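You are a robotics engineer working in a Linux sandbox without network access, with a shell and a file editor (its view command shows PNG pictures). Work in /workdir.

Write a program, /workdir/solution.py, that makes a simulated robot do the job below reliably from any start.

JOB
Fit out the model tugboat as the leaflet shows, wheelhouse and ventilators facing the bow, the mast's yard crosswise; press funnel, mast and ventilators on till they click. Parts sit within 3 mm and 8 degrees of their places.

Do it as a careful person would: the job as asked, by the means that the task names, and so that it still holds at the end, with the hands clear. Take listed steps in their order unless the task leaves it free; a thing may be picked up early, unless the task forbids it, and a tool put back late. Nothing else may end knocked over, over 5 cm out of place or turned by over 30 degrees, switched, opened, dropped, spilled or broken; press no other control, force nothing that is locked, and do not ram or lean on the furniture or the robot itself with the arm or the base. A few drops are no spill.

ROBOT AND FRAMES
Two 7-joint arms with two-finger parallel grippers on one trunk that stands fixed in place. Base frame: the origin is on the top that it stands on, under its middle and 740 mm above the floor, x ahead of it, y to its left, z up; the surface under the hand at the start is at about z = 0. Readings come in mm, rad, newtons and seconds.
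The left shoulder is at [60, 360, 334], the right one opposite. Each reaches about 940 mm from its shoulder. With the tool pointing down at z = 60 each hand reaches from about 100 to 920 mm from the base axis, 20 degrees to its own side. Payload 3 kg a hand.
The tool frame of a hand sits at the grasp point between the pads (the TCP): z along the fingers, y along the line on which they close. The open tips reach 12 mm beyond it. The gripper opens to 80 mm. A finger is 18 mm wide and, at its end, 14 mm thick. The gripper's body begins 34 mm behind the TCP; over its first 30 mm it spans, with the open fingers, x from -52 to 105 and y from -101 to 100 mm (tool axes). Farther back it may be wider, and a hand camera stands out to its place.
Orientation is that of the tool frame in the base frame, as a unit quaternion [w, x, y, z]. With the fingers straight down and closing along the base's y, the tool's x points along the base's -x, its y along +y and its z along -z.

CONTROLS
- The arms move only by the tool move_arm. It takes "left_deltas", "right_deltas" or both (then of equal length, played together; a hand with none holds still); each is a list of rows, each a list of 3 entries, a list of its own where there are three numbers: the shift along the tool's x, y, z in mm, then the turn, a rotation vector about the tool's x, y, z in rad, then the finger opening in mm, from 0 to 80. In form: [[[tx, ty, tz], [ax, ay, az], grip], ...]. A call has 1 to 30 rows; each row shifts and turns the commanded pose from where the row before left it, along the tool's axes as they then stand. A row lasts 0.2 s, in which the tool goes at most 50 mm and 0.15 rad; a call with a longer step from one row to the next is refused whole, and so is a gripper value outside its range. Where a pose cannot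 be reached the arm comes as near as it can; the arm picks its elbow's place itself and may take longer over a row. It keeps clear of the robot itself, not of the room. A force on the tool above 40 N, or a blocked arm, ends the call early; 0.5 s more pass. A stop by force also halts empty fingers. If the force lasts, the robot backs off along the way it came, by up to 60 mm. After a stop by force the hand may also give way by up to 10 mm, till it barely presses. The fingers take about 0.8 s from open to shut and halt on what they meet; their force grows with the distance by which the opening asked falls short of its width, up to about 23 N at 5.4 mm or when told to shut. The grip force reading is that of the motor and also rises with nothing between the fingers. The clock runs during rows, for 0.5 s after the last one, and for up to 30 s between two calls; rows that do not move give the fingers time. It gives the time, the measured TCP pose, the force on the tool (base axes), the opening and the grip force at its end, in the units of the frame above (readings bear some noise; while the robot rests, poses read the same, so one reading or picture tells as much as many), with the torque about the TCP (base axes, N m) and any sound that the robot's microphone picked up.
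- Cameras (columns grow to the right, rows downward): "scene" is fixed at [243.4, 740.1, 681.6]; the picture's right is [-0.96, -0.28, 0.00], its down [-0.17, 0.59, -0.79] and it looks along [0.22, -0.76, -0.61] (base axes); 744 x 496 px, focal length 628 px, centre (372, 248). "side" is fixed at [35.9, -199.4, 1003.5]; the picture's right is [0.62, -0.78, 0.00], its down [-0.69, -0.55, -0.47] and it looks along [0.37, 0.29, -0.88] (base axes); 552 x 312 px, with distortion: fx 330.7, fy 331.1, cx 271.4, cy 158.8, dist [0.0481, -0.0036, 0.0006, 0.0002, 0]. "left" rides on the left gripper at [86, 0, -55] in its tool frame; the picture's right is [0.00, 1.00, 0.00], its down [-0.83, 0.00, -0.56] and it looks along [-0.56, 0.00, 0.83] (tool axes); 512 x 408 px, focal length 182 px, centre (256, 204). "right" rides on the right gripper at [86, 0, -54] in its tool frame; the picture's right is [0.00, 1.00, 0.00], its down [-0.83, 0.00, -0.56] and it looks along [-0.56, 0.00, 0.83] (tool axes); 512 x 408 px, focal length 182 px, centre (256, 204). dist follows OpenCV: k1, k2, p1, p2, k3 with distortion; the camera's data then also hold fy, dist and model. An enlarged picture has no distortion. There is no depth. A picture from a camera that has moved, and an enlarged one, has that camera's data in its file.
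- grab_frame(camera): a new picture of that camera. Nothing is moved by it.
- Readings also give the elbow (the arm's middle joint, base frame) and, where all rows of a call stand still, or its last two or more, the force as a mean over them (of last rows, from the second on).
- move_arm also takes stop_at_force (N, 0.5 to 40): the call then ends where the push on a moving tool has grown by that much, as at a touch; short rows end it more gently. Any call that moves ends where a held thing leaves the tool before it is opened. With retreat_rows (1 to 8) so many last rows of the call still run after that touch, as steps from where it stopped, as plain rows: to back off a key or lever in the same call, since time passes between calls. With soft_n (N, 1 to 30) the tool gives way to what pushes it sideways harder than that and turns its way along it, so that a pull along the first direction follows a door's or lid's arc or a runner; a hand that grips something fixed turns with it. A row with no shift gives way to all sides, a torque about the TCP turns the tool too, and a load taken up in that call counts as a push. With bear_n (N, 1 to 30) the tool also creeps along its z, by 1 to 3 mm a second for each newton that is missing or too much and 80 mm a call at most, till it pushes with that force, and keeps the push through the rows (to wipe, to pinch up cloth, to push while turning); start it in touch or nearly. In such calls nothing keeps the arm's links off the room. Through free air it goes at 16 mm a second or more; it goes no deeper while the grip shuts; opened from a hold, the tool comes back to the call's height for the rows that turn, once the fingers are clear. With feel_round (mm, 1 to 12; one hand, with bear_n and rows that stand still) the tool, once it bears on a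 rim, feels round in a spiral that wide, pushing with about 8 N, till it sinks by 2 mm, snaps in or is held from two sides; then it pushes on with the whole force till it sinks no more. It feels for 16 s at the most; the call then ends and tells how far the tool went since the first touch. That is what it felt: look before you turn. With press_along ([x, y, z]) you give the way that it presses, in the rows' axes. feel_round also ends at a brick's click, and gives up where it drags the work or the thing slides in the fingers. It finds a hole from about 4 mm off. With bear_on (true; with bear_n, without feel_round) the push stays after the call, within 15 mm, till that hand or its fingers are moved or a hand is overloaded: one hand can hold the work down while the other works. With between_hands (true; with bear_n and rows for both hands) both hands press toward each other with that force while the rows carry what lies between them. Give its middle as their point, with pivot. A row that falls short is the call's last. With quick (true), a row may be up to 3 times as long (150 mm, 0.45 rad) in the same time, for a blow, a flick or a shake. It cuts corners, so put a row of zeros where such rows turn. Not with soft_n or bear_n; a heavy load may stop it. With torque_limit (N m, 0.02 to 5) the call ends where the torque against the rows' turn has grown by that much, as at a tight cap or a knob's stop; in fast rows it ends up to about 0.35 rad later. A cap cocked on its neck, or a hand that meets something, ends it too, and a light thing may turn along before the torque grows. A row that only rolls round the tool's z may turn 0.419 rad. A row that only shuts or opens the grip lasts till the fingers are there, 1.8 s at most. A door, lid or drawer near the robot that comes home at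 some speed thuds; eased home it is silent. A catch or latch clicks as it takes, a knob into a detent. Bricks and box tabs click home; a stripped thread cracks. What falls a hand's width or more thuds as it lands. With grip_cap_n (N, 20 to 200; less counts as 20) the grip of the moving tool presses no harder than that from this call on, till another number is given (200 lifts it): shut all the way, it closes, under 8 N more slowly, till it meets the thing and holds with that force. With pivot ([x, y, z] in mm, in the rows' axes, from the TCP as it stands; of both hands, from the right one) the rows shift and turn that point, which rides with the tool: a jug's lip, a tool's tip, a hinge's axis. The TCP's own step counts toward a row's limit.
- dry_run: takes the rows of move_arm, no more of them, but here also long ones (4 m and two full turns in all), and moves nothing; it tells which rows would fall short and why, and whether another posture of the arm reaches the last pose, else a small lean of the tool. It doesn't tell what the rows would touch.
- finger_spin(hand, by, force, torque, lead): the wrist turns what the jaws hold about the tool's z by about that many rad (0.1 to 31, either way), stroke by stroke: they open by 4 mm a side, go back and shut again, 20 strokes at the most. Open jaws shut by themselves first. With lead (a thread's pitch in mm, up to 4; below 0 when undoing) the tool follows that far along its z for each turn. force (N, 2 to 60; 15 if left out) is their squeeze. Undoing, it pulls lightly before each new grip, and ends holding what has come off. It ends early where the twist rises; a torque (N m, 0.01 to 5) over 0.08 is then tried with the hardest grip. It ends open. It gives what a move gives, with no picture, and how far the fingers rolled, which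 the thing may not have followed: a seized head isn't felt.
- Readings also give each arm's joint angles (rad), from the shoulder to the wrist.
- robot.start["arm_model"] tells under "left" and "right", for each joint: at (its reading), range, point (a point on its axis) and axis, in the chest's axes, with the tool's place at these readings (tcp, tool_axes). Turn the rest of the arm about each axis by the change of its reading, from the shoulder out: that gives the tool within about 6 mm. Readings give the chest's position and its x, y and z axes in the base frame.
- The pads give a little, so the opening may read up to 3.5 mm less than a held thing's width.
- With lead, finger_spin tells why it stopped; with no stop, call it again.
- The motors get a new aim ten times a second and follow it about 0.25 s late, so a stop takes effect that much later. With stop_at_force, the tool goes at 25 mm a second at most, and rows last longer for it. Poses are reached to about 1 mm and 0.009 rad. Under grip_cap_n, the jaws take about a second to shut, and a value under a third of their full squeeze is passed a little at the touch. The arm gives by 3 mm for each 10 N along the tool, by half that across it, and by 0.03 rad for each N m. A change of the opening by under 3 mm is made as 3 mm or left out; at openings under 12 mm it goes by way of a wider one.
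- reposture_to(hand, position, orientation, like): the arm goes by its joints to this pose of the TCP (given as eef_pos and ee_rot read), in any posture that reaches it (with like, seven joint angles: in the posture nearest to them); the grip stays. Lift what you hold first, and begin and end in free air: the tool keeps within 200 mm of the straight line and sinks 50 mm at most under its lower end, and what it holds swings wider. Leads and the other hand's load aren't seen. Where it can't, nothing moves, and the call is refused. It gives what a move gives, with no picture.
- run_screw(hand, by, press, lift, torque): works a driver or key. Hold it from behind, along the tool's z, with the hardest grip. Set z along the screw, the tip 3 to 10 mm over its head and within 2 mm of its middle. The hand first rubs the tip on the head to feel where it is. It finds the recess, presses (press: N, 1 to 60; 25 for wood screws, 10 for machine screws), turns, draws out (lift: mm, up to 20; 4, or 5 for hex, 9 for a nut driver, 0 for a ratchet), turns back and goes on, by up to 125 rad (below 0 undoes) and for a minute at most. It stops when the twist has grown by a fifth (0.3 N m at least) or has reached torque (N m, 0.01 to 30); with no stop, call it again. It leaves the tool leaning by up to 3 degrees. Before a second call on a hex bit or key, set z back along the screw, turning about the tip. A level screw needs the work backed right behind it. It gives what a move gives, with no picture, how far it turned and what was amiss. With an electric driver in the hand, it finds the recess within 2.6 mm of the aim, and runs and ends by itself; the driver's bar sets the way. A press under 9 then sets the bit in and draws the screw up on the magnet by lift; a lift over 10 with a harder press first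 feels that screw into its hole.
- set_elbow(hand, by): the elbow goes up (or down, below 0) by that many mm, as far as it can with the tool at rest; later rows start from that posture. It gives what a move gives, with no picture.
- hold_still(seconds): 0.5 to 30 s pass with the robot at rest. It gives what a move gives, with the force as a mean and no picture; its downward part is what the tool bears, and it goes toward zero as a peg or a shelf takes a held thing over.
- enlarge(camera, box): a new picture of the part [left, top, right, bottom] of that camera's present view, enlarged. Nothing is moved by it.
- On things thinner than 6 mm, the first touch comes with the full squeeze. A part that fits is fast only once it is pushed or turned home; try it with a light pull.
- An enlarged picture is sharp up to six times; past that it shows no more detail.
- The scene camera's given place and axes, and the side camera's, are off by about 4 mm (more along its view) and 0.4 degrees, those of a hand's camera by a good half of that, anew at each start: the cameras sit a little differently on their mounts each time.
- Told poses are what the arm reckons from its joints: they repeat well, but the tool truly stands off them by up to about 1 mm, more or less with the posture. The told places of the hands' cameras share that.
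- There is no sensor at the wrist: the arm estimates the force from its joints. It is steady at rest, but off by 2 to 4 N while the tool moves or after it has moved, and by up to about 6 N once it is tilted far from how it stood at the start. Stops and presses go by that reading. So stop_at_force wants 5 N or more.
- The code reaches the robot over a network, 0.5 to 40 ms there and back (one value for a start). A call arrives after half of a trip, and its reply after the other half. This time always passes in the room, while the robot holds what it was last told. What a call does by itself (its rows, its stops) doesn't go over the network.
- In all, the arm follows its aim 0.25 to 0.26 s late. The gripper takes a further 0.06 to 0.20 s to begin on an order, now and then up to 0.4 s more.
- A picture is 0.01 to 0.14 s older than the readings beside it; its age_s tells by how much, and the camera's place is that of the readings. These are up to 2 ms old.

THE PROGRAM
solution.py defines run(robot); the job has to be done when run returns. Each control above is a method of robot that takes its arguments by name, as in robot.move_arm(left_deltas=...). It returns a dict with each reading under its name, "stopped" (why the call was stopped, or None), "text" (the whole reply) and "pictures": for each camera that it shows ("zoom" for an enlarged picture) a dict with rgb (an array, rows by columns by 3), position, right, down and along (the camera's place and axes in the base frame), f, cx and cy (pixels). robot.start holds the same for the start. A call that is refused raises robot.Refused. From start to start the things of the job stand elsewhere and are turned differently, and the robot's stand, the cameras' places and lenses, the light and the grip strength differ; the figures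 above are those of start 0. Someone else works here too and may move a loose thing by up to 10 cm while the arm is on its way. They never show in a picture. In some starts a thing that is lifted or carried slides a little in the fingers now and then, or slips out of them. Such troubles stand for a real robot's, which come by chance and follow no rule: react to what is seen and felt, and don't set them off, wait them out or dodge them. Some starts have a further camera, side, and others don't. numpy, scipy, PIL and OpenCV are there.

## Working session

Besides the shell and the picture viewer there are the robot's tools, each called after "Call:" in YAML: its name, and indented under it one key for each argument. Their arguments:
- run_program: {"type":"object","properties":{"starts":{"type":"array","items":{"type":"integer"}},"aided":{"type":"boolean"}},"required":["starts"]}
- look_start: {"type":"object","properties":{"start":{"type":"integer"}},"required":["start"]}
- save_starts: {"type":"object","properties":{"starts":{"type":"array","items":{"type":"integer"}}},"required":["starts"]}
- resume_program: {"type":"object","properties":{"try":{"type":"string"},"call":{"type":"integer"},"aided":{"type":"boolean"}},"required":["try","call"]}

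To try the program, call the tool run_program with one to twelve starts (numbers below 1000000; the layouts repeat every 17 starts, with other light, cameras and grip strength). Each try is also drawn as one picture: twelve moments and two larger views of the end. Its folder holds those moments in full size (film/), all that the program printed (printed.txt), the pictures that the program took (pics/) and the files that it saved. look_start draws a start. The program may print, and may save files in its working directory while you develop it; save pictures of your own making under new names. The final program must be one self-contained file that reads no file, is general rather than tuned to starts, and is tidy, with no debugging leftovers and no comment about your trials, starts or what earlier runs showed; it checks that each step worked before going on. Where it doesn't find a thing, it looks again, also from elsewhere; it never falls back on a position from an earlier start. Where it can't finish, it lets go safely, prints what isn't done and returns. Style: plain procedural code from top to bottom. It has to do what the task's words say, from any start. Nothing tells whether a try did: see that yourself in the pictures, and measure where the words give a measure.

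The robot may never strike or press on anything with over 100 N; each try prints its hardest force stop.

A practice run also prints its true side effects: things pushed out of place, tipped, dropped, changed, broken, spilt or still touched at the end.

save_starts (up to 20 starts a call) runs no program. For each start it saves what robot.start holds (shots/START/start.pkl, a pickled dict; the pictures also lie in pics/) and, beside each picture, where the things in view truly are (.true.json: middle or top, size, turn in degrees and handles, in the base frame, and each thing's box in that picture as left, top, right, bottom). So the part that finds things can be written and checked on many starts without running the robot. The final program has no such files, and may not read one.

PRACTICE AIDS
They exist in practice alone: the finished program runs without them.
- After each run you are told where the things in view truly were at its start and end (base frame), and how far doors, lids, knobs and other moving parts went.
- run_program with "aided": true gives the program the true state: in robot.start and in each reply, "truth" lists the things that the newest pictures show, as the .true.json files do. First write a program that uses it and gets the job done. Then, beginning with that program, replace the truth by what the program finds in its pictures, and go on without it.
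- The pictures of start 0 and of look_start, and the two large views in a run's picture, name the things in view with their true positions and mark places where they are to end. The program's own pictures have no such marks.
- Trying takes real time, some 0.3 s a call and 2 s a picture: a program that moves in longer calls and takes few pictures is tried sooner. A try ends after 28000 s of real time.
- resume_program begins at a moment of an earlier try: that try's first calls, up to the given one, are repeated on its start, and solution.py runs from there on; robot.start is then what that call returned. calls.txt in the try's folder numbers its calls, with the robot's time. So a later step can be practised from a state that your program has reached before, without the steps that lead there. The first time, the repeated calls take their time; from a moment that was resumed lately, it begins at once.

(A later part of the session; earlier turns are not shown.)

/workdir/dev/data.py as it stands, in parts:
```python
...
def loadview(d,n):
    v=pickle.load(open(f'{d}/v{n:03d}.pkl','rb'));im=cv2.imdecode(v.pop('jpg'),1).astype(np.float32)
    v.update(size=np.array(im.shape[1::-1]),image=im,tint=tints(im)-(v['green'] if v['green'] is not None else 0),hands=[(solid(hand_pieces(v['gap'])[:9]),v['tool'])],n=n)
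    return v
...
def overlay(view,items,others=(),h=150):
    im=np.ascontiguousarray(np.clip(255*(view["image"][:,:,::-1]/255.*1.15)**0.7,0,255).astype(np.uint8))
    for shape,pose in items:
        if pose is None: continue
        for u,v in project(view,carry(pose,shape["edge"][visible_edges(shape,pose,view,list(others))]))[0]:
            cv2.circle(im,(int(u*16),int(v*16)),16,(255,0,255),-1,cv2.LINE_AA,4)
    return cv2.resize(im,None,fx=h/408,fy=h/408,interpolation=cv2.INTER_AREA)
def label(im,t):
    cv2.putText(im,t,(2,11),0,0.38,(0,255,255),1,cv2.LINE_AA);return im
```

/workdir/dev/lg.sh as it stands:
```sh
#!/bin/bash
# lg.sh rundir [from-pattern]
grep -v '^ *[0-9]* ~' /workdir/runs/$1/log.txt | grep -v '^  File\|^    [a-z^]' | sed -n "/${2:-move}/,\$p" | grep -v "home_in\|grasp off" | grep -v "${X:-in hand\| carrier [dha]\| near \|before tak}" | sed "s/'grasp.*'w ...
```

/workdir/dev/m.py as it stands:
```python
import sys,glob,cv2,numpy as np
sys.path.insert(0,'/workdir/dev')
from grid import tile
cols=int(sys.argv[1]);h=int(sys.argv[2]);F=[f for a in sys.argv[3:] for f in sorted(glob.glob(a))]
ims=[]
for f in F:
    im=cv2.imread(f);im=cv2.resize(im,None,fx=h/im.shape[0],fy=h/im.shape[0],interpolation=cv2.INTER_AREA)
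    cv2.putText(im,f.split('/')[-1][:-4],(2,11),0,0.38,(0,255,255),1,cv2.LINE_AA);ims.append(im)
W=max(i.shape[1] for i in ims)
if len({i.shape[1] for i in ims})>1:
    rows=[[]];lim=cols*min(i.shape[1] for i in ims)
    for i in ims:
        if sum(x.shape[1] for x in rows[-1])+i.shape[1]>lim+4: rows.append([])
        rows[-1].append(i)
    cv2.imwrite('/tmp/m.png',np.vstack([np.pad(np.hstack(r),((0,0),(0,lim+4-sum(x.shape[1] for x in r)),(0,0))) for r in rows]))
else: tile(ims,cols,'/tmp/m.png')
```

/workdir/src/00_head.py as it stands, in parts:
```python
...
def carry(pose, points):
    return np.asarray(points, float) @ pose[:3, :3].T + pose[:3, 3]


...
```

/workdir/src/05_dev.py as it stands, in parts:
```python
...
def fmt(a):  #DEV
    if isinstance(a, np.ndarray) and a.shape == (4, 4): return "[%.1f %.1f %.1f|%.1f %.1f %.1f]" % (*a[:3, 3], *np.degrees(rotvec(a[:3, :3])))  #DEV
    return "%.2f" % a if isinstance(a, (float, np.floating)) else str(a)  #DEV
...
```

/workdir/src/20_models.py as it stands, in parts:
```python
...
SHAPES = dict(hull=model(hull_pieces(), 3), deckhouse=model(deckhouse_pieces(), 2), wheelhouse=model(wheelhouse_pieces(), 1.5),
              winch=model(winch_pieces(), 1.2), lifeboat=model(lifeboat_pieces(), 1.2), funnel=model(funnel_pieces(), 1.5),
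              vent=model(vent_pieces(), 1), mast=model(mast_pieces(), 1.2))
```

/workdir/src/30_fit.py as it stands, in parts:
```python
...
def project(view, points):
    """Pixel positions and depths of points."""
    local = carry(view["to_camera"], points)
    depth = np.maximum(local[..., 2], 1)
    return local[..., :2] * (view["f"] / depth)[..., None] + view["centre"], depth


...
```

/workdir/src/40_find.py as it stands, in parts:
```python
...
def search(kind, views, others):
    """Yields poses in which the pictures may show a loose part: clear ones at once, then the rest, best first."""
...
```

View /tmp/m.png

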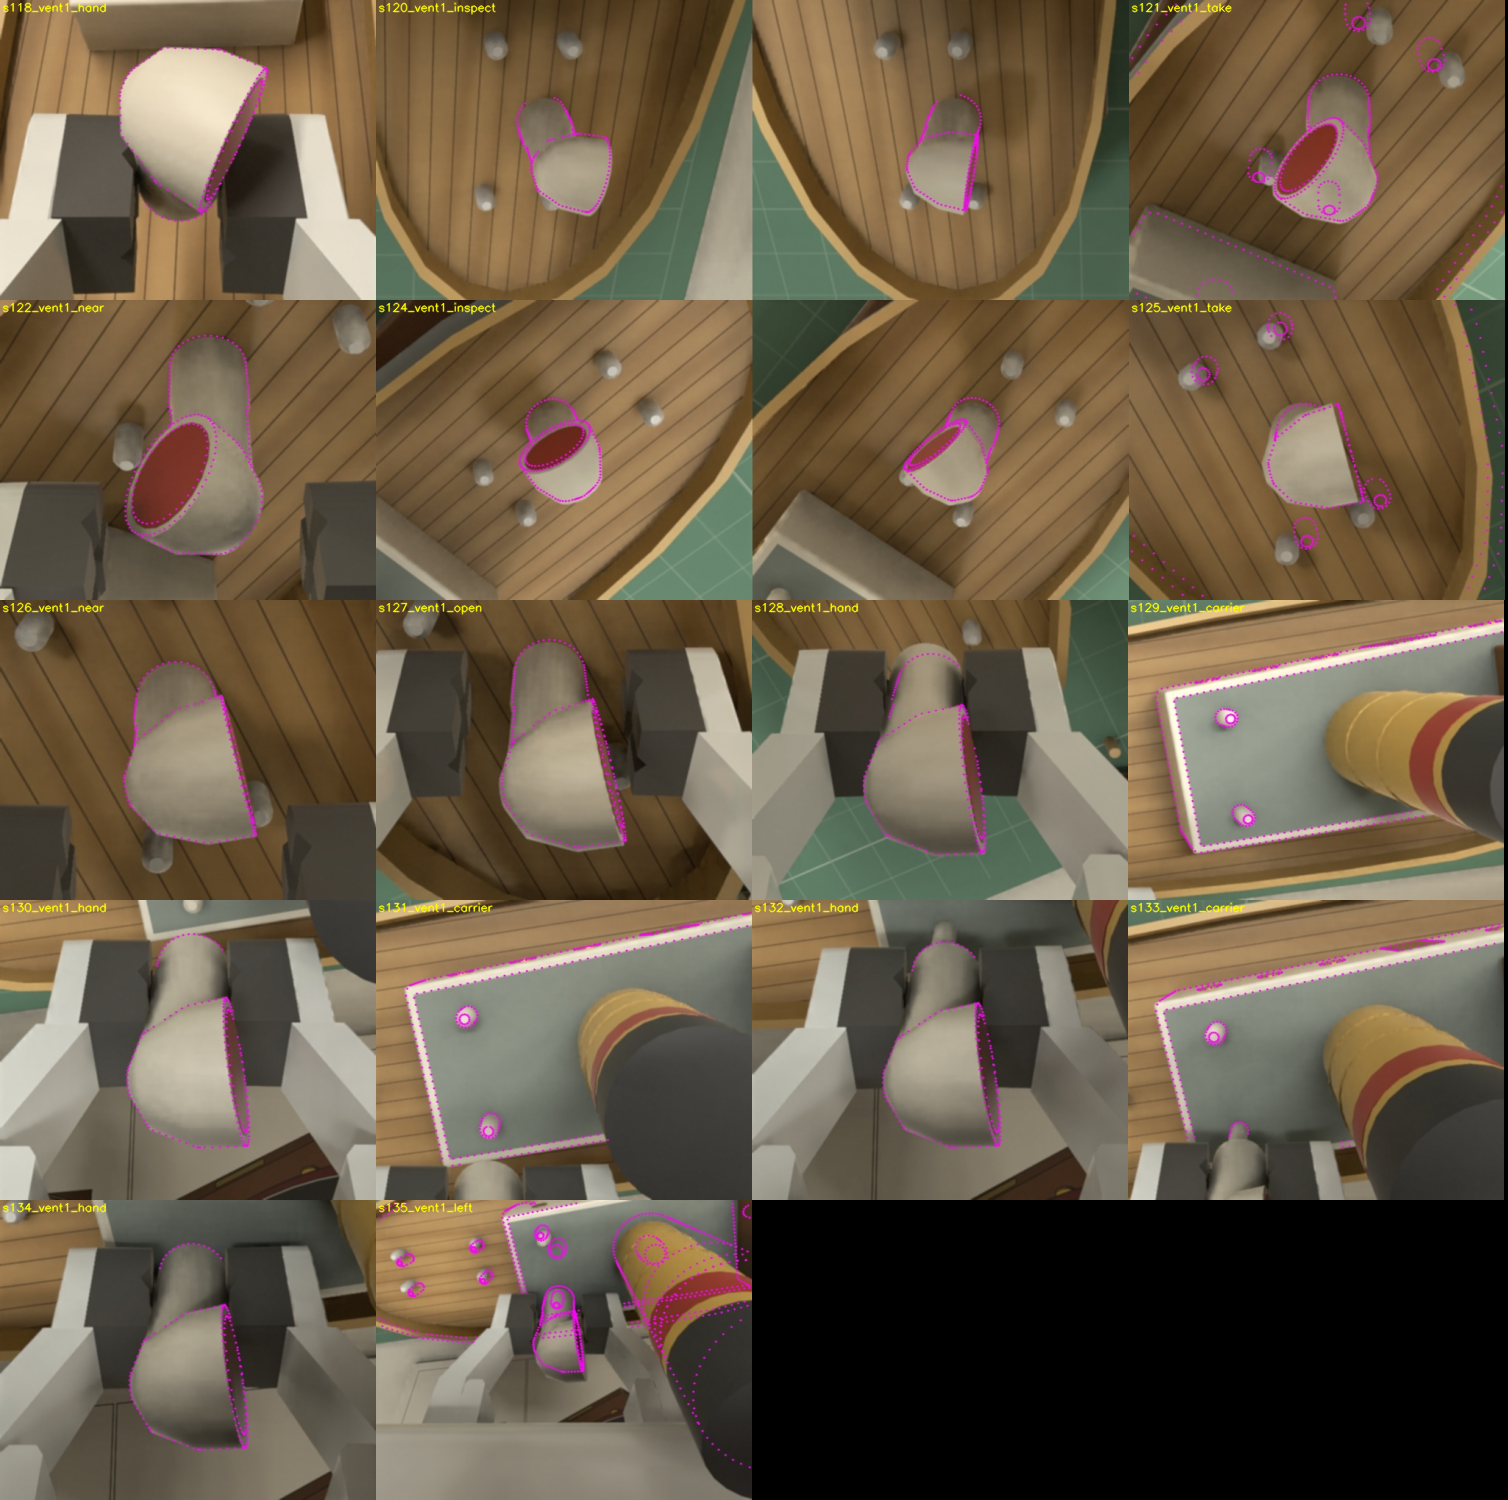

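```bash
cd /workdir/runs; for d in 02[01]_start*; do grep -n " ! .*stop_at_force': 15" $d/log.txt | cut -d: -f1 | while read n; do echo "== $d"; sed -n "$((n-7)),$((n+1))p" $d/log.txt | grep -v "in hand" | cut -c1-135; done; done | head -90
```

```text
== 021_start0
 465 down [0.01 0.27 0.22]
 470 ~ mov r t360.4 [425.1 -51.4 129.7|-73.5 -72.8 -68.9] F [ 0.8  1.2 14.1] g 16.30 {'bear_n': 14}  
 474 ! mov r t363.4 [425.1 -51.6 128.9|-73.4 -72.8 -68.9] F [ 0.6  0.6 18.1] g 16.30 {'bear_n': 19}  heard: snap
 474 pressed True [ 0.41  1.97 -1.68] [0.3 -0.2 -1.0|0.4 3.6 -0.0]
 477 ~ mov r t365.4 [425.1 -51.7 129.0|-73.3 -72.7 -69.0] F [ 1.2 -1.6  2.9] g 31.20   
 477 ~ mov r t366.1 [425.1 -51.1 127.2|-74.0 -73.4 -68.2] F [ 2.9  1.7 10. ] g 31.20   
 480 ! mov r t367.6 [424.2 -61.7 127.8|-74.4 -73.6 -67.8] F [ 0.2 -0.3  7.5] g 31.20 {'stop_at_force': 15} row 5 (right hand): the forc
 481 carrier after 0.88 [-0.0 -0.2 -0.1|0.0 -0.0 0.1]
== 021_start6
1033 ~ mov l t707.1 [428.8 -49.5 118.2|-11.7 -157.0 -1.8] F [ 1.1  2.7 12.9] g 13.30 {'bear_n': 14}  
1039 ~ mov l t710.0 [429.0 -49.6 118.1|-11.6 -157.0 -1.8] F [ 1.1  3.7 17.4] g 13.30 {'bear_n': 19}  
1044 ~ mov l t712.9 [429.4 -49.6 118.3|-11.4 -157.0 -1.9] F [-0.7  6.5 24.4] g 12.90 {'bear_n': 24}  
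1051 ~ mov l t715.9 [430.1 -49.6 117.8|-11.2 -157.1 -2.1] F [-1.7  7.8 29.3] g 12.90 {'bear_n': 30}  
1051 pressed False [ 2.69 -0.36  0.18] [-0.4 -3.0 0.5|-0.8 -0.4 1.0]
1056 ~ mov l t718.2 [429.4 -49.9 118.8|-11.2 -157.0 -2.1] F [ 0.6 -1.1  0.1] g 19.00   
1058 ! mov l t719.2 [431.5 -49.8 117.9|-11.7 -157.2 -2.2] F [2.5 0.2 1.7] g 19.00 {'stop_at_force': 15} row 2 (left hand): the force on
1059 carrier after 0.62 [-0.8 0.4 0.7|-0.1 0.0 0.0]
== 021_start6
1166 ~ mov r t807.6 [398.4 -58.6 118.6|-68.2 -87.5 -53.5] F [-4.1  2.4 13.8] g 11.80 {'bear_n': 14}  
1172 ~ mov r t810.5 [398.4 -58.5 118.4|-68.2 -87.5 -53.4] F [-5.4  2.  20.2] g 11.80 {'bear_n': 19}  
1177 ~ mov r t813.5 [398.4 -58.5 118.3|-68.2 -87.6 -53.5] F [-6.7  1.2 24.3] g 11.80 {'bear_n': 24}  
1183 ~ mov r t816.4 [398.5 -58.4 118.2|-68.4 -87.6 -53.4] F [-7.9  0.7 30.4] g 11.80 {'bear_n': 30}  
1184 pressed False [ 0.99  0.74 -0.  ] [0.3 -1.0 -0.2|0.1 1.3 -0.3]
1189 ~ mov r t819.2 [398.5 -58.7 118.6|-68.4 -87.6 -53.4] F [-1.9 -0.6  2.2] g 17.50   
1191 ! mov r t820.1 [398.1 -59.5 118.5|-68.6 -87.8 -53.1] F [-1.   1.4  2.4] g 17.50 {'stop_at_force': 15} row 2 (right hand): the forc
1192 carrier after 0.94 [-0.0 -0.1 -0.2|0.1 -0.0 0.7]
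== 021_start9
 719 ! mov r t531.1 [375.6 -53.5 116.4|-81.8 -82.2 -61.9] F [-2.4 -2.6  2. ] g 12.00 {'stop_at_force': 8} row 10 (right hand): the forc
 719 down [0.47 0.28 0.13]
 725 ~ mov r t534.1 [375.7 -53.7 116.1|-81.5 -82.5 -62.0] F [-5.  -2.6 13.9] g 12.00 {'bear_n': 14}  
 731 ! mov r t537.0 [375.6 -53.7 115.3|-81.4 -82.3 -62.0] F [-6.  -5.3 21.2] g 12.00 {'bear_n': 19}  heard: snap
 731 pressed True [ 0.47  0.08 -0.97] [0.2 -0.4 -0.9|-0.3 -0.4 0.5]
 734 ~ mov r t538.9 [375.4 -53.7 115.5|-81.4 -82.3 -61.8] F [-1.5 -2.3  1.2] g 21.00   
 736 ! mov r t540.2 [375.5 -57.9 114.9|-82.1 -82.6 -61.8] F [-1.7 -2.2  1.5] g 21.00 {'stop_at_force': 15} row 4 (right hand): the forc
 737 carrier after 0.89 [-0.1 0.0 -0.4|-0.1 -0.2 0.5]
```

```bash
cd /workdir/dev; cat > db.py <<'E'
import re,sys,glob,numpy as np
from scipy.spatial.transform import Rotation as R
def P(l):
    m=re.search(r't([\d.]+) \[([-\d. ]+)\|([-\d. ]+)\] F \[([-\d. ]+)\] g ([\d.]+)',l)
    return float(m[1]),np.array(m[2].split(),float),R.from_rotvec(np.radians(np.array(m[3].split(),float))).as_matrix(),np.array(m[4].split(),float),float(m[5])
for d in sorted(glob.glob('../runs/%s_start*'%sys.argv[1])):
    L=[l for l in open(d+'/log.txt') if ' mov ' in l or ' rep ' in l]
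    for i,l in enumerate(L[:-3]):
        if 'bear_n' in l and 'bear_n' not in L[i+1]:
            a,b,c=P(l),P(L[i+1]),P(L[i+2])
            if 'stop_at' not in L[i+2]: print(d[-7:],'rise',(c[1]-b[1]).round(1),c[3]); continue
            print(d[-7:],re.search(r"bear_n': (\d+)",l)[1],'snap' in l,'dt %.1f'%(b[0]-a[0]),'open',(b[1]-a[1]).round(1),'Fz',b[3][2],'back err',(c[1]-(b[1]-50*b[2][:,2])).round(1),'tilt %.0f'%np.degrees(np.arccos(-b[2][2,2])))
E
python db.py 021; grep -n "bear" ../runs/021_start0/calls.txt | head -3 | cut -c1-400; ls ../runs/021_start0 | grep -v "^[sv][0-9]"
```

```text
_start0 19 True dt 1.8 open [-0.1  0.   0. ] Fz 0.3 back err [-0.8  1.3 -5.9] tilt 65
_start0 rise [ 0.   0.6 -1.8] [ 2.9  1.7 10. ]
_start0 rise [ 0.2 -0.1 -1.5] [-0.4  2.4 11.1]
_start0 14 True dt 2.0 open [0.  0.1 0. ] Fz -0.1 back err [ 0.3  0.  -3. ] tilt 73
_start1 rise [ 0.   0.2 -5.7] [ 2.   0.9 -1.8]
_start1 19 True dt 1.8 open [-0.1  0.   0. ] Fz -0.2 back err [ 0.1  0.8 -6.1] tilt 55
_start1 19 True dt 1.7 open [0. 0. 0.] Fz 1.9 back err [-0.6  0.2 -5.5] tilt 72
_start1 24 True dt 2.1 open [-0.1  0.1  0. ] Fz 5.5 back err [ 0.8 -0.4 -4.5] tilt 85
_start6 rise [ 0.1 59.4 10.8] [ 1.2  0.  -1.3]
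_start6 rise [-0.3 60.4  9.8] [ 1.8 -1.2  0.6]
_start6 rise [ -0.7 -23.4  19.5] [ 1.1  0.8 -1.2]
_start6 19 True dt 2.2 open [-0.2  0.1  0.1] Fz 1.3 back err [-0.3 -0.5 -5.4] tilt 63
_start6 30 False dt 2.3 open [-0.7 -0.3  1. ] Fz 0.1 back err [-17.    2.7 -47. ] tilt 23
_start6 rise [-0.6  0.8 68.7] [1.6 0.8 0.1]
_start6 30 False dt 2.8 open [ 0.  -0.3  0.4] Fz 2.2 back err [-11.5  46.2 -13. ] tilt 75
_start6 14 True dt 2.0 open [ 0.  -0.1  0. ] Fz -1.5 back err [-0.3  0.5 -4.1] tilt 80
_start7 10 True dt 1.4 open [ 0.  -0.1 -0.2] Fz 1.1 back err [-0.2 -0.6  0.3] tilt 61
_start7 14 True dt 1.8 open [0. 0. 0.] Fz 1.6 back err [-0.5  0.2 -3. ] tilt 59
_start7 19 True dt 2.2 open [0.  0.1 0. ] Fz 0.4 back err [ -0.2   0.5 -10.4] tilt 0
_start7 10 False dt 1.6 open [0.  0.1 0. ] Fz 2.6 back err [ 0.2 -0.2 -1. ] tilt 30
_start7 19 True dt 1.9 open [-0.1  0.   0. ] Fz 1.1 back err [-0.2 -0.2 -4.8] tilt 83
_start8 19 True dt 2.2 open [ 0.  -0.3  0.2] Fz 0.4 back err [-0.3 -0.4 -5.2] tilt 56
_start8 rise [ 0.2 -1.  -2.4] [-3.3 -4.5  0.1]
_start8 rise [ 0.3 -0.2 -1.2] [-2.2  4.9 12. ]
_start8 19 True dt 1.9 open [-0.1 -0.1  0. ] Fz 1.8 back err [ 0.4 -0.9 -5.4] tilt 64
_start9 19 True dt 2.1 open [-0.1 -0.1  0. ] Fz 0.5 back err [-1.2 -0.3 -5.9] tilt 54
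_start9 19 True dt 1.9 open [-0.2  0.   0.2] Fz 1.2 back err [  0.7  43.6 -15.1] tilt 73
_start9 19 True dt 1.9 open [-0.1  0.   0. ] Fz 1.0 back err [ 0.1  0.2 -4.7] tilt 71
_start9 19 True dt 2.2 open [ 0.  -0.1  0. ] Fz 2.8 back err [-0.3 -0.2 -4.9] tilt 74
calls.txt
film
film.png
log.txt
pics
printed.txt
solution.py
```

```bash
cd /workdir/runs/021_start6; ls s*.jpg | awk '{n=substr($0,2,3)+0; if (n>=148 && n<=275) printf "%s ", $0}'; echo; awk '$1>=2005 && $1<=2106' log.txt | grep "mov\|rep" | cut -c1-150; grep -n -B8 -A3 "t1063\|nomatch" /dev/null; cd ../021_start7; grep -n "bear_n': 19}  heard" -B3 -A5 log.txt | cut -c1-150 | sed -n 1,10p
```

```text
s148_vent2_hand.jpg s149_vent2_carrier.jpg s150_vent2_hand.jpg s151_vent2_left.jpg s152_vent2_take.jpg s154_vent2_inspect.jpg s154_vent2_left.jpg s168_vent2_inspect.jpg s170_vent2_inspect.jpg s172_vent2_inspect.jpg s174_vent2_inspect.jpg s188_vent2_inspect.jpg s190_vent2_inspect.jpg s192_vent2_inspect.jpg s194_vent2_inspect.jpg s196_vent2_inspect.jpg s214_lifeboat_inspect.jpg s216_winch_inspect.jpg s218_mast_inspect.jpg s220_vent2_inspect.jpg s221_vent2_take.jpg s222_vent2_near.jpg s223_vent2_open.jpg s224_vent2_hand.jpg s225_vent2_hand.jpg s227_vent2_inspect.jpg s228_vent2_take.jpg s229_vent2_near.jpg s230_vent2_open.jpg s231_vent2_hand.jpg s245_vent2_inspect.jpg s246_vent2_take.jpg s247_vent2_near.jpg s248_vent2_open.jpg s249_vent2_hand.jpg s250_vent2_hand.jpg s252_vent2_inspect.jpg s253_vent2_take.jpg s254_vent2_near.jpg s255_vent2_open.jpg s256_vent2_hand.jpg s257_vent2_carrier.jpg s258_vent2_hand.jpg s260_vent2_inspect.jpg s261_vent2_take.jpg s262_vent2_near.jpg s263_vent2_open.jpg s264_vent2_hand.jpg s265_vent2_carrier.jpg s266_vent2_hand.jpg 
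2007 ~ rep l t1297.3 [375.6 -68.6 298.5|-127.6 -26.7 -48.1] F [-0.1 -2.  -1.1] g 12.20   
2009 ~ rep l t1298.8 [403.8 -116.5 169.8|-120.2 -47.8 -79.1] F [-0.3 -2.7  1.5] g 12.20   
2012 ~ mov l t1300.5 [403.7 -116.1 139.4|-120.1 -47.9 -79.0] F [-0.2 -2.7 -0.2] g 12.20 {'stop_at_force': 15}  
2016 ~ mov l t1302.8 [403.8 -116.3 99.7|-120.5 -47.4 -79.2] F [ 0.8 -1.5 -2. ] g 12.20 {'stop_at_force': 8}  
2020 ! mov l t1304.5 [403.8 -116.8 94.3|-120.5 -47.4 -79.4] F [-0.2 -0.6  1.4] g 12.20 {'stop_at_force': 6} row 6 (left hand): the force on the tool c
2023 ~ mov l t1305.8 [403.4 -116.3 95.3|-120.4 -47.6 -79.4] F [-1.9  0.4  2.6] g 20.90   
2026 ~ mov l t1308.4 [372.5 -150.7 112.8|-120.5 -47.4 -79.4] F [ 1.  -0.1 -1.3] g 21.30 {'stop_at_force': 15}  
2029 ~ mov l t1310.5 [372.5 -150.5 222.8|-120.6 -47.4 -79.2] F [ 1.1 -0.9 -2.1] g 21.30   
2030 ~ rep l t1312.2 [370.0 -153.5 213.4|-116.4 -116.5 -20.6] F [ 1.4  2.7 -1.3] g 21.30   
2031 ~ mov l t1312.9 [369.1 -153.6 212.2|-116.4 -116.4 -20.6] F [ 1.8  1.  -1. ] g 21.30 {'stop_at_force': 15}  
2033 ~ mov l t1314.3 [449.5 -153.6 213.1|-116.4 -116.4 -20.4] F [ 0.1  1.7 -1.5] g 21.30   
2043 move vent 2 {'cost': '1.33', 'grasp': '[-0.0 0.0 14.5|166.3 -68.9 0.1]', 'width': '13', 'opening': '27', 'goal': '[393.5 -48.6 102.7|-0.3 -0.2 90
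2051 ~ mov r t1324.6 [305.4 -409.9 529.7|-0.4 -179.8 -0.2] F [ 0.6  0.2 -1.1] g 27.00   
2053 ~ rep l t1326.2 [476.8 34.5 299.3|-92.4 -132.0 -10.0] F [ 0.3 -1.  -2.6] g 21.30   
2055 ~ rep l t1327.7 [417.4 202.1 336.3|-66.4 -143.8 -0.3] F [ 3.5  0.5 -0.3] g 21.30   
2057 ~ rep l t1329.2 [374.4 327.4 377.8|-36.2 -165.4 0.2] F [ 1.  -0.6 -2.6] g 21.30   
2059 ~ rep l t1330.6 [304.9 410.3 380.1|0.2 -180.0 0.2] F [ 1.5  0.3 -0.8] g 21.30   
2060 ~ mov l t1331.3 [305.0 410.2 380.1|0.0 180.0 0.0] F [ 1.3 -0.4 -0.7] g 21.30 {'stop_at_force': 15}  
2061 ~ mov l t1332.7 [304.9 409.1 530.0|0.2 179.9 0.0] F [ 2.  -1.  -2.2] g 21.30   
2063 ~ mov r t1334.0 [305.9 -409.4 379.3|-0.4 -179.7 -0.2] F [-0.3  1.6  0.4] g 27.00   
2064 ~ rep r t1335.7 [411.7 -284.4 300.4|64.1 -167.7 -0.2] F [-0.2 -0.1  0.9] g 27.00   
2066 ~ rep r t1337.2 [409.4 -111.9 176.4|-120.0 134.0 0.0] F [ 1.3  0.8 -0.2] g 27.00   
2067 ~ mov r t1338.3 [409.4 -112.0 160.6|-120.0 134.0 -0.2] F [1.4 3.1 0.9] g 27.00 {'stop_at_force': 15}  
2071 ~ mov r t1341.1 [408.6 -114.1 122.0|-119.3 134.6 0.0] F [0.8 2.2 2.1] g 27.00 {'stop_at_force': 8}  
2073 ~ mov r t1341.9 [409.6 -113.0 118.0|118.7 -133.9 0.7] F [-0.1  0.1  0.6] g 27.00   
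2073 ~ mov r t1342.6 [409.6 -111.9 117.8|118.7 -133.9 0.7] F [0.6 0.2 0.4] g 27.00   
2074 ~ mov r t1343.3 [408.5 -113.0 118.2|119.2 -134.5 0.7] F [1.2 1.1 0.8] g 27.00   
2077 ~ mov r t1346.9 [408.3 -113.2 89.4|118.7 -133.9 0.7] F [1.5 1.3 2.4] g 27.00 {'stop_at_force': 8}  
2081 ~ mov r t1348.3 [408.3 -113.2 89.5|118.8 -134.0 0.9] F [1.5 1.3 2.7] g 12.20   
2084 ~ mov r t1350.4 [408.3 -113.5 150.0|118.7 -133.9 0.7] F [ 0.3  1.1 -2.7] g 12.20   
2090 ~ rep r t1353.0 [403.3 -82.7 229.2|175.3 -40.5 1.3] F [ 1.2  0.9 -2. ] g 12.20   
2094 ~ rep r t1355.4 [394.2 -48.5 226.7|-165.6 -69.3 -3.2] F [ 0.9  0.8 -0.8] g 12.20   
2099 ~ mov r t1358.3 [393.9 -47.9 167.9|-165.3 -70.0 -3.2] F [0.8 1.6 0.4] g 12.20 {'stop_at_force': 15}  
2102 ~ mov r t1359.9 [394.0 -107.1 177.7|-165.3 -70.0 -3.2] F [ 1.3  1.9 -1.5] g 12.20   
525-1069 ~ mov l t760.3 [395.9 -148.3 116.7|-167.4 -65.0 -0.4] F [-3.3  0.2  3.6] g 12.20 {'stop_at_force': 8}  
526-1069 down [ 0.19 -0.54  0.6 ]
527-1075 ~ mov l t763.2 [395.9 -148.5 116.4|-167.5 -65.0 -0.5] F [-4.5  2.5 13.6] g 12.20 {'bear_n': 14}  
528:1080 ! mov l t766.1 [395.7 -148.5 115.5|-167.5 -65.0 -0.5] F [-6.3  5.2 20.8] g 12.20 {'bear_n': 19}  heard: snap
529-1081 in hand vent 2 0.73 [0.2 0.1 -0.1|-0.3 0.1 0.6] 0.66 [-1.1 -0.2 15.0|-160.0 81.3 -0.7] [-0.7 -0.2 14.7|-164.0 73.7 -0.9]
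530-1081 pressed True [-0.01 -0.74 -0.6 ] [-0.7 0.3 -0.7|0.5 -0.2 0.5]
531-1083 ~ mov l t768.3 [395.7 -148.4 115.5|-167.5 -65.0 -0.4] F [-0.3 -1.1  0.4] g 27.40   
532-1086 ~ mov l t771.0 [395.4 -148.2 155.1|-167.5 -65.0 -0.4] F [ 0.2 -0.3 -0.7] g 27.40 {'stop_at_force': 15}  
533-1087 carrier after 0.87 [0.9 0.3 0.6|-0.0 0.0 0.1]
--
```

```bash
cd /workdir/dev; R=../runs/021_start6; python m.py 4 300 $R/s151_*.jpg $R/s152_*.jpg $R/s154_vent2_left.jpg $R/s250_*.jpg  $R/s252_*.jpg $R/s253_*.jpg $R/s254_*.jpg $R/s257_*.jpg $R/s265_*.jpg $R/s168_*.jpg
```

```text
(no output)
```

View /tmp/m.png

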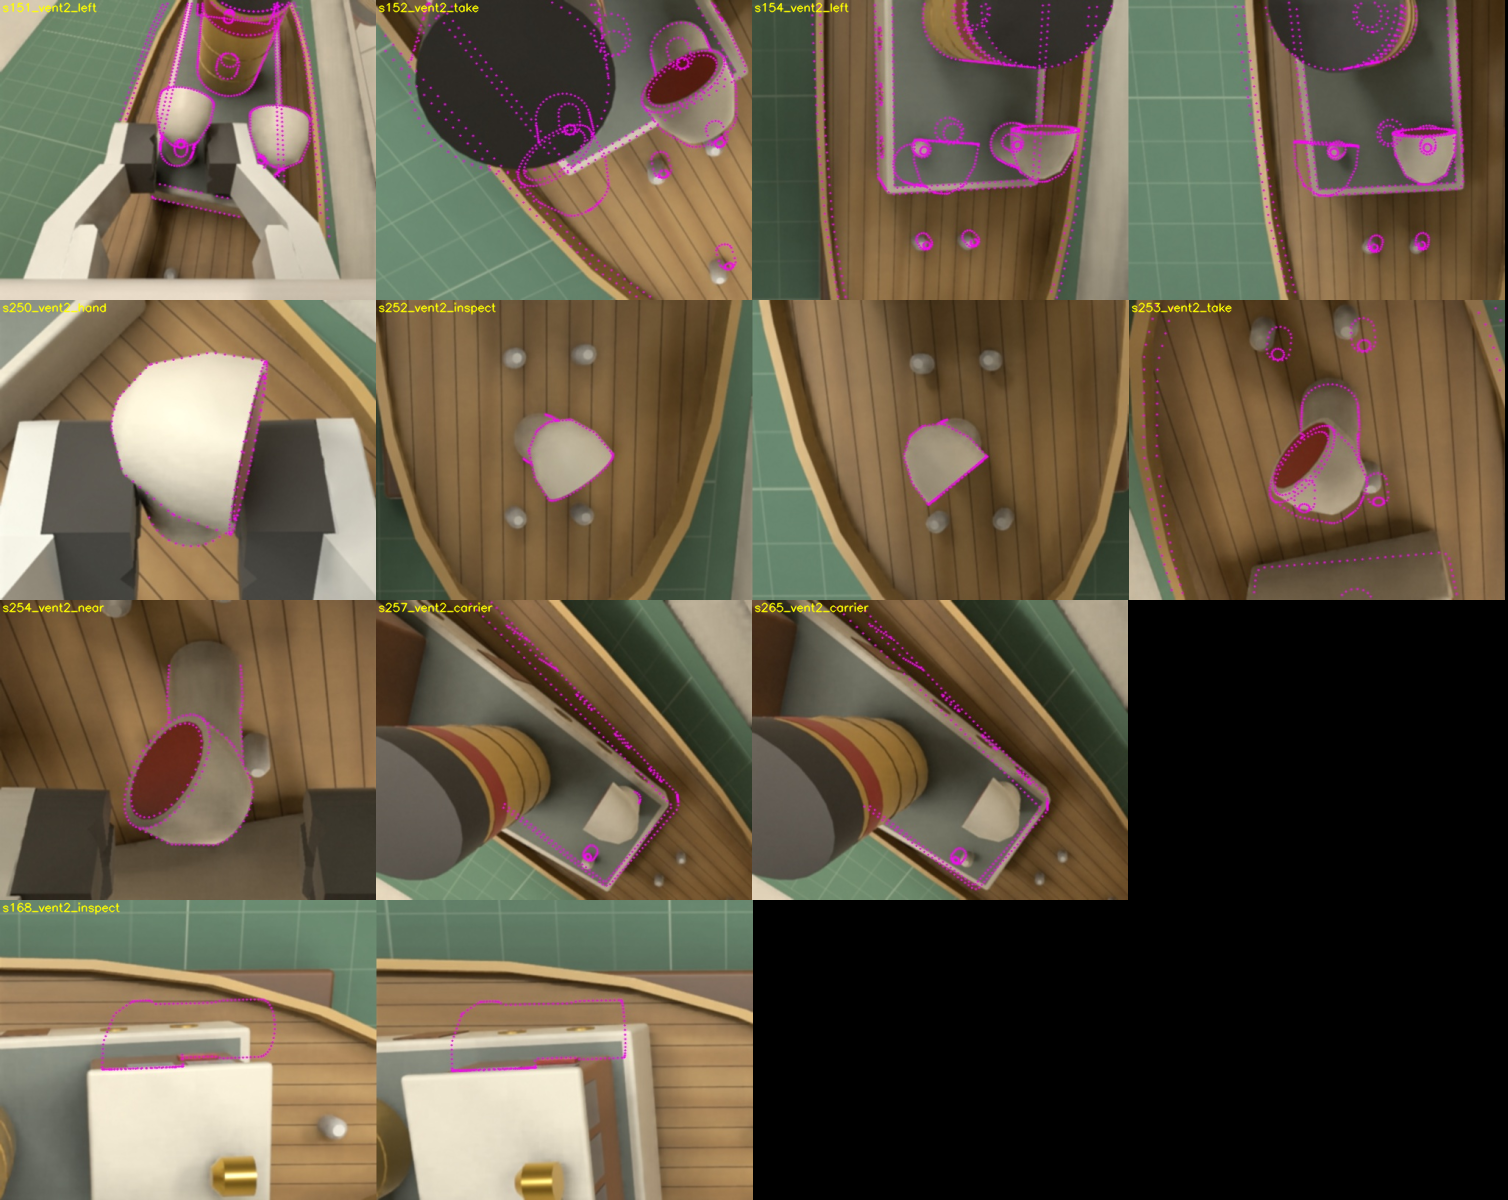

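```bash
cd /workdir/dev; export OMP_NUM_THREADS=1 OPENBLAS_NUM_THREADS=1; cat data.py | head -50; cat ../runs/021_start6/printed.txt | tail -30 | cut -c1-200
```

```text
from lib import *
def loadview(d,n):
    v=pickle.load(open(f'{d}/v{n:03d}.pkl','rb'));im=cv2.imdecode(v.pop('jpg'),1).astype(np.float32)
    v.update(size=np.array(im.shape[1::-1]),image=im,tint=tints(im)-(v['green'] if v['green'] is not None else 0),hands=[(solid(hand_pieces(v['gap'])[:9]),v['tool'])],n=n)
    return v
def datasets(): return [os.path.dirname(f) for f in sorted(glob.glob('/workdir/runs/01[13]_*/index.pkl'))]
def overlay(view,items,others=(),h=150):
    im=np.ascontiguousarray(np.clip(255*(view["image"][:,:,::-1]/255.*1.15)**0.7,0,255).astype(np.uint8))
    for shape,pose in items:
        if pose is None: continue
        for u,v in project(view,carry(pose,shape["edge"][visible_edges(shape,pose,view,list(others))]))[0]:
            cv2.circle(im,(int(u*16),int(v*16)),16,(255,0,255),-1,cv2.LINE_AA,4)
    return cv2.resize(im,None,fx=h/408,fy=h/408,interpolation=cv2.INTER_AREA)
def label(im,t):
    cv2.putText(im,t,(2,11),0,0.38,(0,255,255),1,cv2.LINE_AA);return im
vent 1: the fingers met something
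vent 2: it is no longer there
vent 2: no arm gets there
vent 2: no arm gets there
vent 2: it has left the fingers
vent 2: the boat is not where it was seen
vent 2: the boat is not where it was seen
vent 2: the boat is not where it was seen
vent 2: the boat is not where it was seen
vent 2: the boat is not where it was seen
vent 2: the boat is not where it was seen
lifeboat: the arm does not get there
lifeboat: the arm does not get there
lifeboat: the arm does not get there
lifeboat: the arm does not get there
lifeboat: it has left the fingers
lifeboat: it has slid too far in the fingers
wheelhouse: the boat is not where it was seen
wheelhouse: the boat is not where it was seen
wheelhouse: the boat is not where it was seen
wheelhouse: the boat is not where it was seen
wheelhouse: the boat is not where it was seen
wheelhouse: the boat is not where it was seen
wheelhouse: the boat is not where it was seen
wheelhouse: the boat is not where it was seen
wheelhouse: the boat is not where it was seen
wheelhouse: the boat is not where it was seen
wheelhouse: the boat is not where it was seen
wheelhouse: the boat is not where it was seen
Not done: wheelhouse is not in its place; vent 2 is not in its place
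```

```bash
cd /workdir/dev; export OMP_NUM_THREADS=1 OPENBLAS_NUM_THREADS=1; cat > t5.py <<'E'
from data import *
d='/workdir/runs/021_start6'
ims=[]
for n in (158,161,179,182,200,204,207,235,238):
    v=loadview(d,n); P=v['places']
    c=project(v,carry(P['deckhouse'],(0,0,20)))[0]
    im=overlay(v,[(SHAPES['deckhouse'],P['deckhouse']),(SHAPES['hull'],P['hull'])],h=408)
    print(n,c.round(),fmt(P['deckhouse']))
    im0=overlay(v,[],h=408)
    u,w=int(np.clip(c[0],130,382)),int(np.clip(c[1],90,318))
    ims.append(label(cv2.resize(im[w-90:w+90,u-130:u+130],None,fx=2,fy=2),str(n)))
cv2.imwrite('/tmp/m.png',np.vstack([np.hstack(ims[i:i+3]) for i in (0,3,6)]))
E
python t5.py
```

```text
158 [404. 280.] [408.0 1.3 80.8|3.3 -3.1 93.0]
161 [-136.  280.] [408.0 1.3 80.8|3.3 -3.1 93.0]
179 [498. 483.] [409.6 0.6 76.5|3.3 -3.1 92.2]
182 [-61. 485.] [409.6 0.6 76.5|3.3 -3.1 92.2]
200 [289. 206.] [408.9 0.5 76.2|-0.3 -0.2 90.9]
204 [404. 276.] [407.2 2.0 76.2|-0.3 -0.2 90.7]
207 [-128.  277.] [407.2 2.0 76.2|-0.3 -0.2 90.7]
235 [401. 278.] [408.2 0.6 76.8|-0.3 -0.2 90.2]
238 [-134.  276.] [408.2 0.6 76.8|-0.3 -0.2 90.2]
```

View /tmp/m.png

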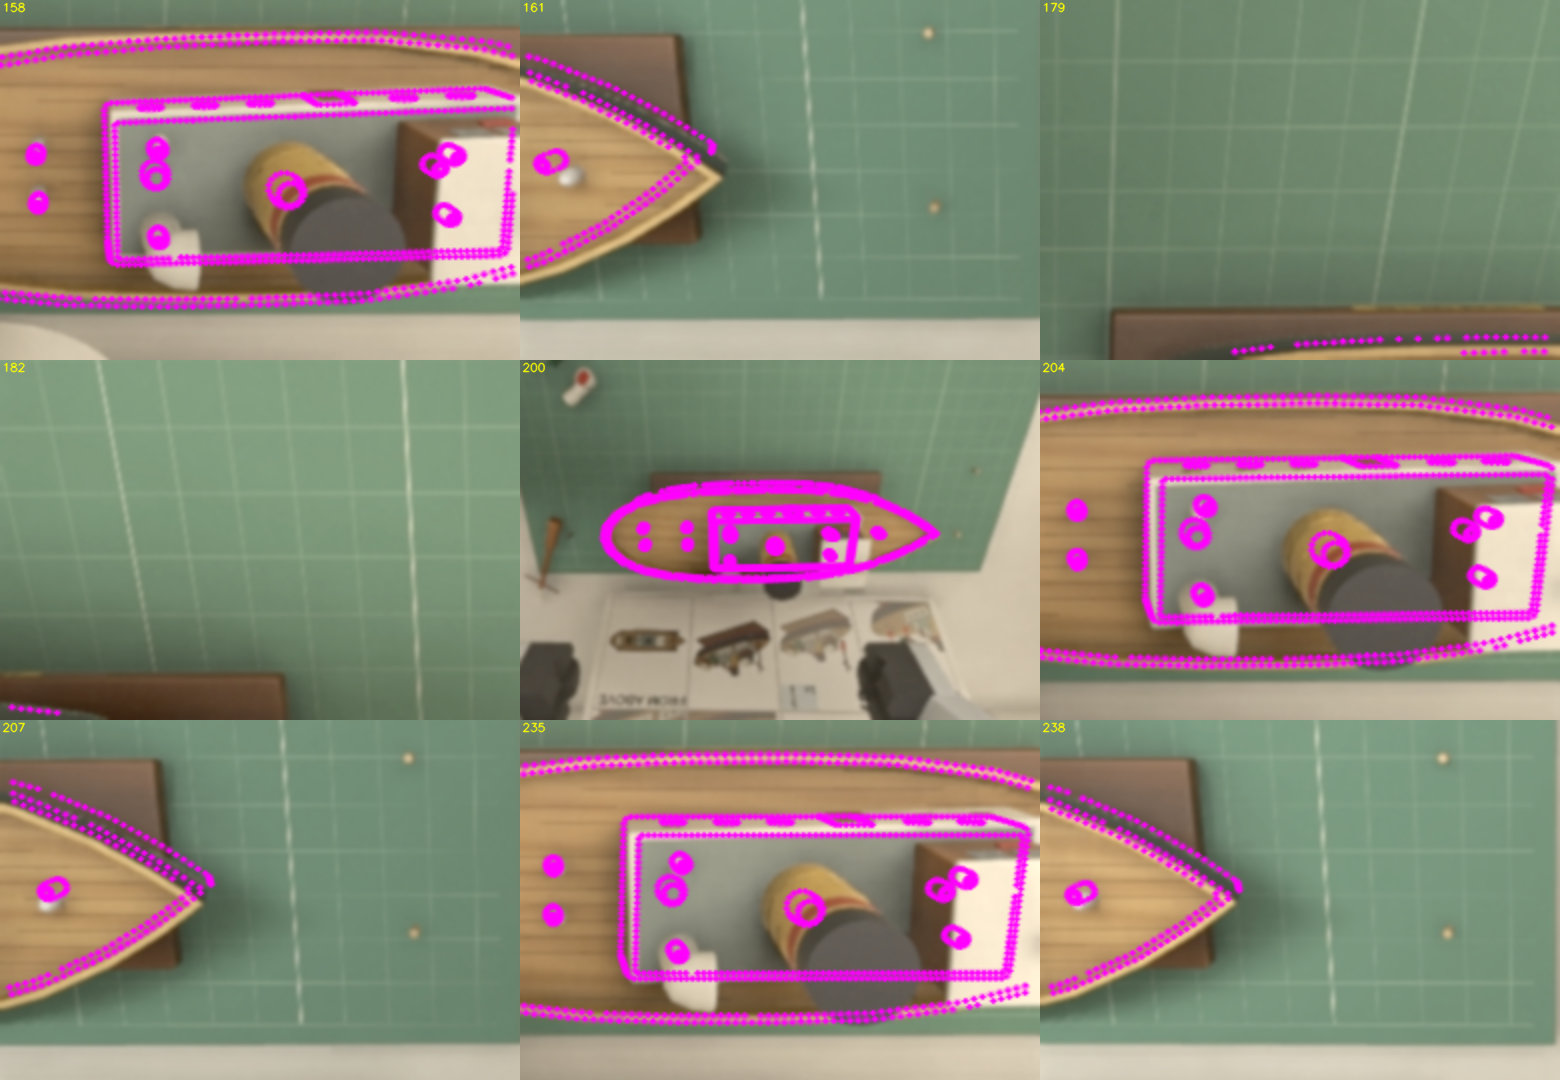

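```bash
cd /workdir/dev; X=zzz W=160 ./lg.sh 021_start1 "move vent 2" | head -60;  R=../runs/021_start1; ls $R/s*vent2* | xargs -n1 basename | tr '\n' ' '
```

```text
 518 move vent 2 {cost: 1.62, w: 13, o: 27, : right, final: False}
 530 before taking 0.97 0.73 [0.0 -0.3 1.4|0.1 0.0 -0.0]
 533 near vent 2 0.96 [0.3 -0.0 -0.0|0.0 -0.5 0.1]
 542 in hand vent 2 0.96 [0.1 0.1 -0.2|0.4 -0.7 1.1] 0.96 [-10.7 0.2 9.7|127.6 -0.5 125.1] [-10.7 0.1 9.7|127.6 -0.6 125.2]
 547 ! rep r t427.5 [258.1 140.7 122.3|166.5 -58.9 3.4] F [-0.9  1.3 -1.3] g 0.00  stopped (right hand): the held thing left the tool; the commanded pose is now
 547 SETBACK vent 2 it has left the fingers
 573 leaflet 0.92 [171.2 8.4 0.0|0.0 0.0 3.2]
 631 inspect vent 2 0.66 [214.6 168.6 6.4|-50.7 -75.7 52.6]
 643 move vent 2 {cost: 3.83, w: 13, o: 18, : right, final: False}
 654 before taking 0.84 0.46 [0.3 0.2 1.7|-0.1 0.3 -0.0]
 657 near vent 2 0.83 [-0.1 0.4 -0.3|-0.1 0.0 -0.1]
 668 in hand vent 2 0.74 [0.2 -0.3 0.6|-6.9 -1.9 3.2] 0.85 [-10.5 0.4 13.1|67.5 90.4 43.8] [-9.7 -0.7 12.7|70.3 91.2 48.5]
 669 ! mov r t521.7 [200.4 169.2 106.0|1.5 165.2 0.0] F [-1.3 -0.4 -1.4] g 0.00  the held thing left the tool; the commanded pose is now the measured one 
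 669 SETBACK vent 2 it has left the fingers
 697 leaflet 0.92 [171.2 8.5 0.0|0.0 0.0 3.3]
 721 inspect vent 2 0.67 [187.8 172.0 6.5|30.6 -92.4 -73.9]
 733 move vent 2 {cost: 1.39, w: 13, o: 27, : right, final: False}
 749 before taking 0.76 0.36 [-0.4 0.2 -0.5|-0.0 -0.0 -0.0]
 752 near vent 2 0.79 [0.0 -0.2 0.0|0.4 -0.2 -1.3]
 765 in hand vent 2 0.88 [0.4 -0.2 0.2|-1.1 0.5 -0.2] 0.89 [10.0 0.1 9.0|-87.5 -58.6 84.3] [10.1 0.1 8.9|-87.7 -58.3 84.7]
 781 in hand vent 2 0.95 [-0.1 0.1 0.0|0.9 0.1 0.2] 0.95 [10.3 0.0 8.8|-88.5 -57.4 85.2] [10.2 0.0 8.9|-88.5 -57.6 85.1]
 788 ! mov r t607.1 [225.1 65.8 26.2|-30.8 171.5 -22.1] F [-0.3  1.8 -2.2] g 11.60 {stop_at_force: 6} touch
 801 inspect vent 2 0.77 [216.4 57.7 15.5|77.5 72.8 102.5]
 811 move vent 2 {cost: 3.35, w: 13, o: 27, : left, final: False}
 838 before taking 0.80 0.58 [-0.4 0.1 2.4|-0.1 -0.1 -0.0]
 841 near vent 2 0.82 [-0.3 -0.5 -0.4|-0.0 0.2 -0.5]
 850 in hand vent 2 0.65 [0.2 0.1 -0.2|6.6 -4.5 -1.8] 0.69 [-5.8 0.7 9.3|-71.6 92.3 -48.6] [-9.8 1.0 12.8|-69.4 94.9 -47.4]
 865 in hand vent 2 0.59 [-0.2 0.0 0.4|1.2 2.0 0.1] 0.82 [-12.4 1.3 10.4|-62.5 80.7 -59.8] [-10.0 1.3 12.1|-69.0 93.1 -49.5]
 872 ! mov l t671.4 [406.7 -69.2 97.6|-83.7 -65.7 -73.5] F [1.9 0.9 3. ] g 11.60 {stop_at_force: 6} touch
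 884 ! rep l t678.8 [465.0 -19.7 222.6|-77.7 -77.6 -57.1] F [ 1.4 -0.4 -0.6] g 17.70   heard: thud
 905 inspect vent 2 0.17 [411.7 -26.6 92.6|108.3 -12.7 11.9]
 933 leaflet 0.92 [171.4 8.5 0.0|0.0 0.0 3.3]
 977 inspect vent 2 0.74 [445.0 49.6 84.1|68.2 70.4 -68.8]
1010 move vent 2 None
1040 SETBACK vent 2 no arm gets there
1048 mount left [ 85.06  -0.44 -56.92] 0.50
1049 board [353.86  40.04   0.  ] -0.00 hull 314.67 [408.87  39.97  76.  ] -0.00 0.60
1061 mount right [ 85.55  -1.   -54.26] 0.53
1062 board [353.6   40.55   0.  ] 0.00 hull 314.92 [408.94  41.87  76.  ] 0.00 0.54
1085 leaflet 0.92 [171.2 8.1 0.0|0.0 0.0 3.2]
1099 inspect lifeboat 0.76 [257.1 -166.2 9.0|-0.1 0.1 -150.0]
1109 inspect winch 0.68 [503.4 -226.1 6.1|14.3 15.5 74.8]
1120 inspect mast 0.76 [390.8 -253.3 16.4|-75.7 -65.6 -68.0]
1154 inspect vent 2 0.59 [499.7 249.6 10.1|71.6 -22.2 19.6]
1157 move vent 2 None
1166 SETBACK vent 2 no arm gets there
1174 inspect vent 2 0.61 [500.9 250.8 7.1|67.0 -22.6 18.7]
1177 move vent 2 None
1184 SETBACK vent 2 no arm gets there
1194 inspect vent 2 0.60 [500.4 250.3 8.2|72.0 -22.2 20.0]
1199 move vent 2 None
1206 SETBACK vent 2 no arm gets there
1224 mount left [ 84.51  -0.44 -56.5 ] 0.53
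1225 board [354.44  40.     0.  ] -0.00 hull 310.48 [409.55  40.61  76.  ] 0.00 0.61
1239 mount right [ 85.95  -1.04 -54.51] 0.51
1240 board [353.55  40.38   0.  ] -0.00 hull 314.37 [407.37  40.85  76.  ] -0.01 0.56
1268 leaflet 0.91 [171.3 8.6 0.0|0.0 0.0 3.2]
1284 inspect lifeboat 0.78 [257.6 -166.5 9.0|-0.0 0.2 -150.1]
1294 inspect winch 0.67 [503.4 -226.7 6.1|14.3 15.5 74.8]
1306 inspect mast 0.75 [390.7 -253.7 16.4|-75.7 -65.4 -67.9]
s032_vent2_inspect.jpg s084_vent2_inspect.jpg s085_vent2_take.jpg s086_vent2_near.jpg s087_vent2_open.jpg s088_vent2_hand.jpg s102_vent2_inspect.jpg s103_vent2_take.jpg s104_vent2_near.jpg s105_vent2_open.jpg s106_vent2_hand.jpg s120_vent2_inspect.jpg s121_vent2_take.jpg s122_vent2_near.jpg s123_vent2_open.jpg s124_vent2_hand.jpg s125_vent2_hand.jpg s127_vent2_inspect.jpg s128_vent2_take.jpg s129_vent2_near.jpg s130_vent2_open.jpg s131_vent2_hand.jpg s132_vent2_hand.jpg s134_vent2_inspect.jpg s148_vent2_inspect.jpg s172_vent2_inspect.jpg s174_vent2_inspect.jpg s176_vent2_inspect.jpg s200_vent2_inspect.jpg s202_vent2_inspect.jpg s204_vent2_inspect.jpg s228_vent2_inspect.jpg 
```

```bash
cd /workdir/dev; R=../runs/021_start1; python m.py 4 300 $R/s10[456]_*.jpg $R/s129_*.jpg $R/s13[0124]_*.jpg $R/s148_*.jpg $R/s172_*.jpg;  awk '$1>=862 && $1<=886' $R/log.txt | grep "mov\|rep" | cut -c1-150
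```

```text
 864 ~ mov l t668.0 [405.7 -67.6 139.9|-100.3 -73.5 -67.1] F [ 2.  -0.3  1. ] g 11.60 {'stop_at_force': 15}  
 868 ~ mov l t670.2 [407.0 -69.1 99.4|-83.7 -65.6 -73.6] F [2.5 0.6 0.1] g 11.60 {'stop_at_force': 8}  
 872 ! mov l t671.4 [406.7 -69.2 97.6|-83.7 -65.7 -73.5] F [1.9 0.9 3. ] g 11.60 {'stop_at_force': 6} row 4 (left hand): the force on the tool changed
 874 ~ mov l t672.8 [406.8 -69.3 97.8|-83.7 -65.4 -73.6] F [2.  0.8 3. ] g 17.70   
 878 ~ mov l t675.5 [395.8 -117.2 102.3|-83.4 -65.2 -73.6] F [ 2.5 -1.1  0.7] g 17.70 {'stop_at_force': 15}  
 881 ~ mov l t677.4 [396.3 -117.0 147.4|-83.7 -65.4 -73.6] F [ 1.6 -0.3  0. ] g 17.70   
 884 ! rep l t678.8 [465.0 -19.7 222.6|-77.7 -77.6 -57.1] F [ 1.4 -0.4 -0.6] g 17.70   heard: thud
 886 ~ rep l t680.9 [480.3 97.4 288.4|-70.6 -90.0 -42.4] F [ 2.2 -1.  -0.2] g 17.70   
```

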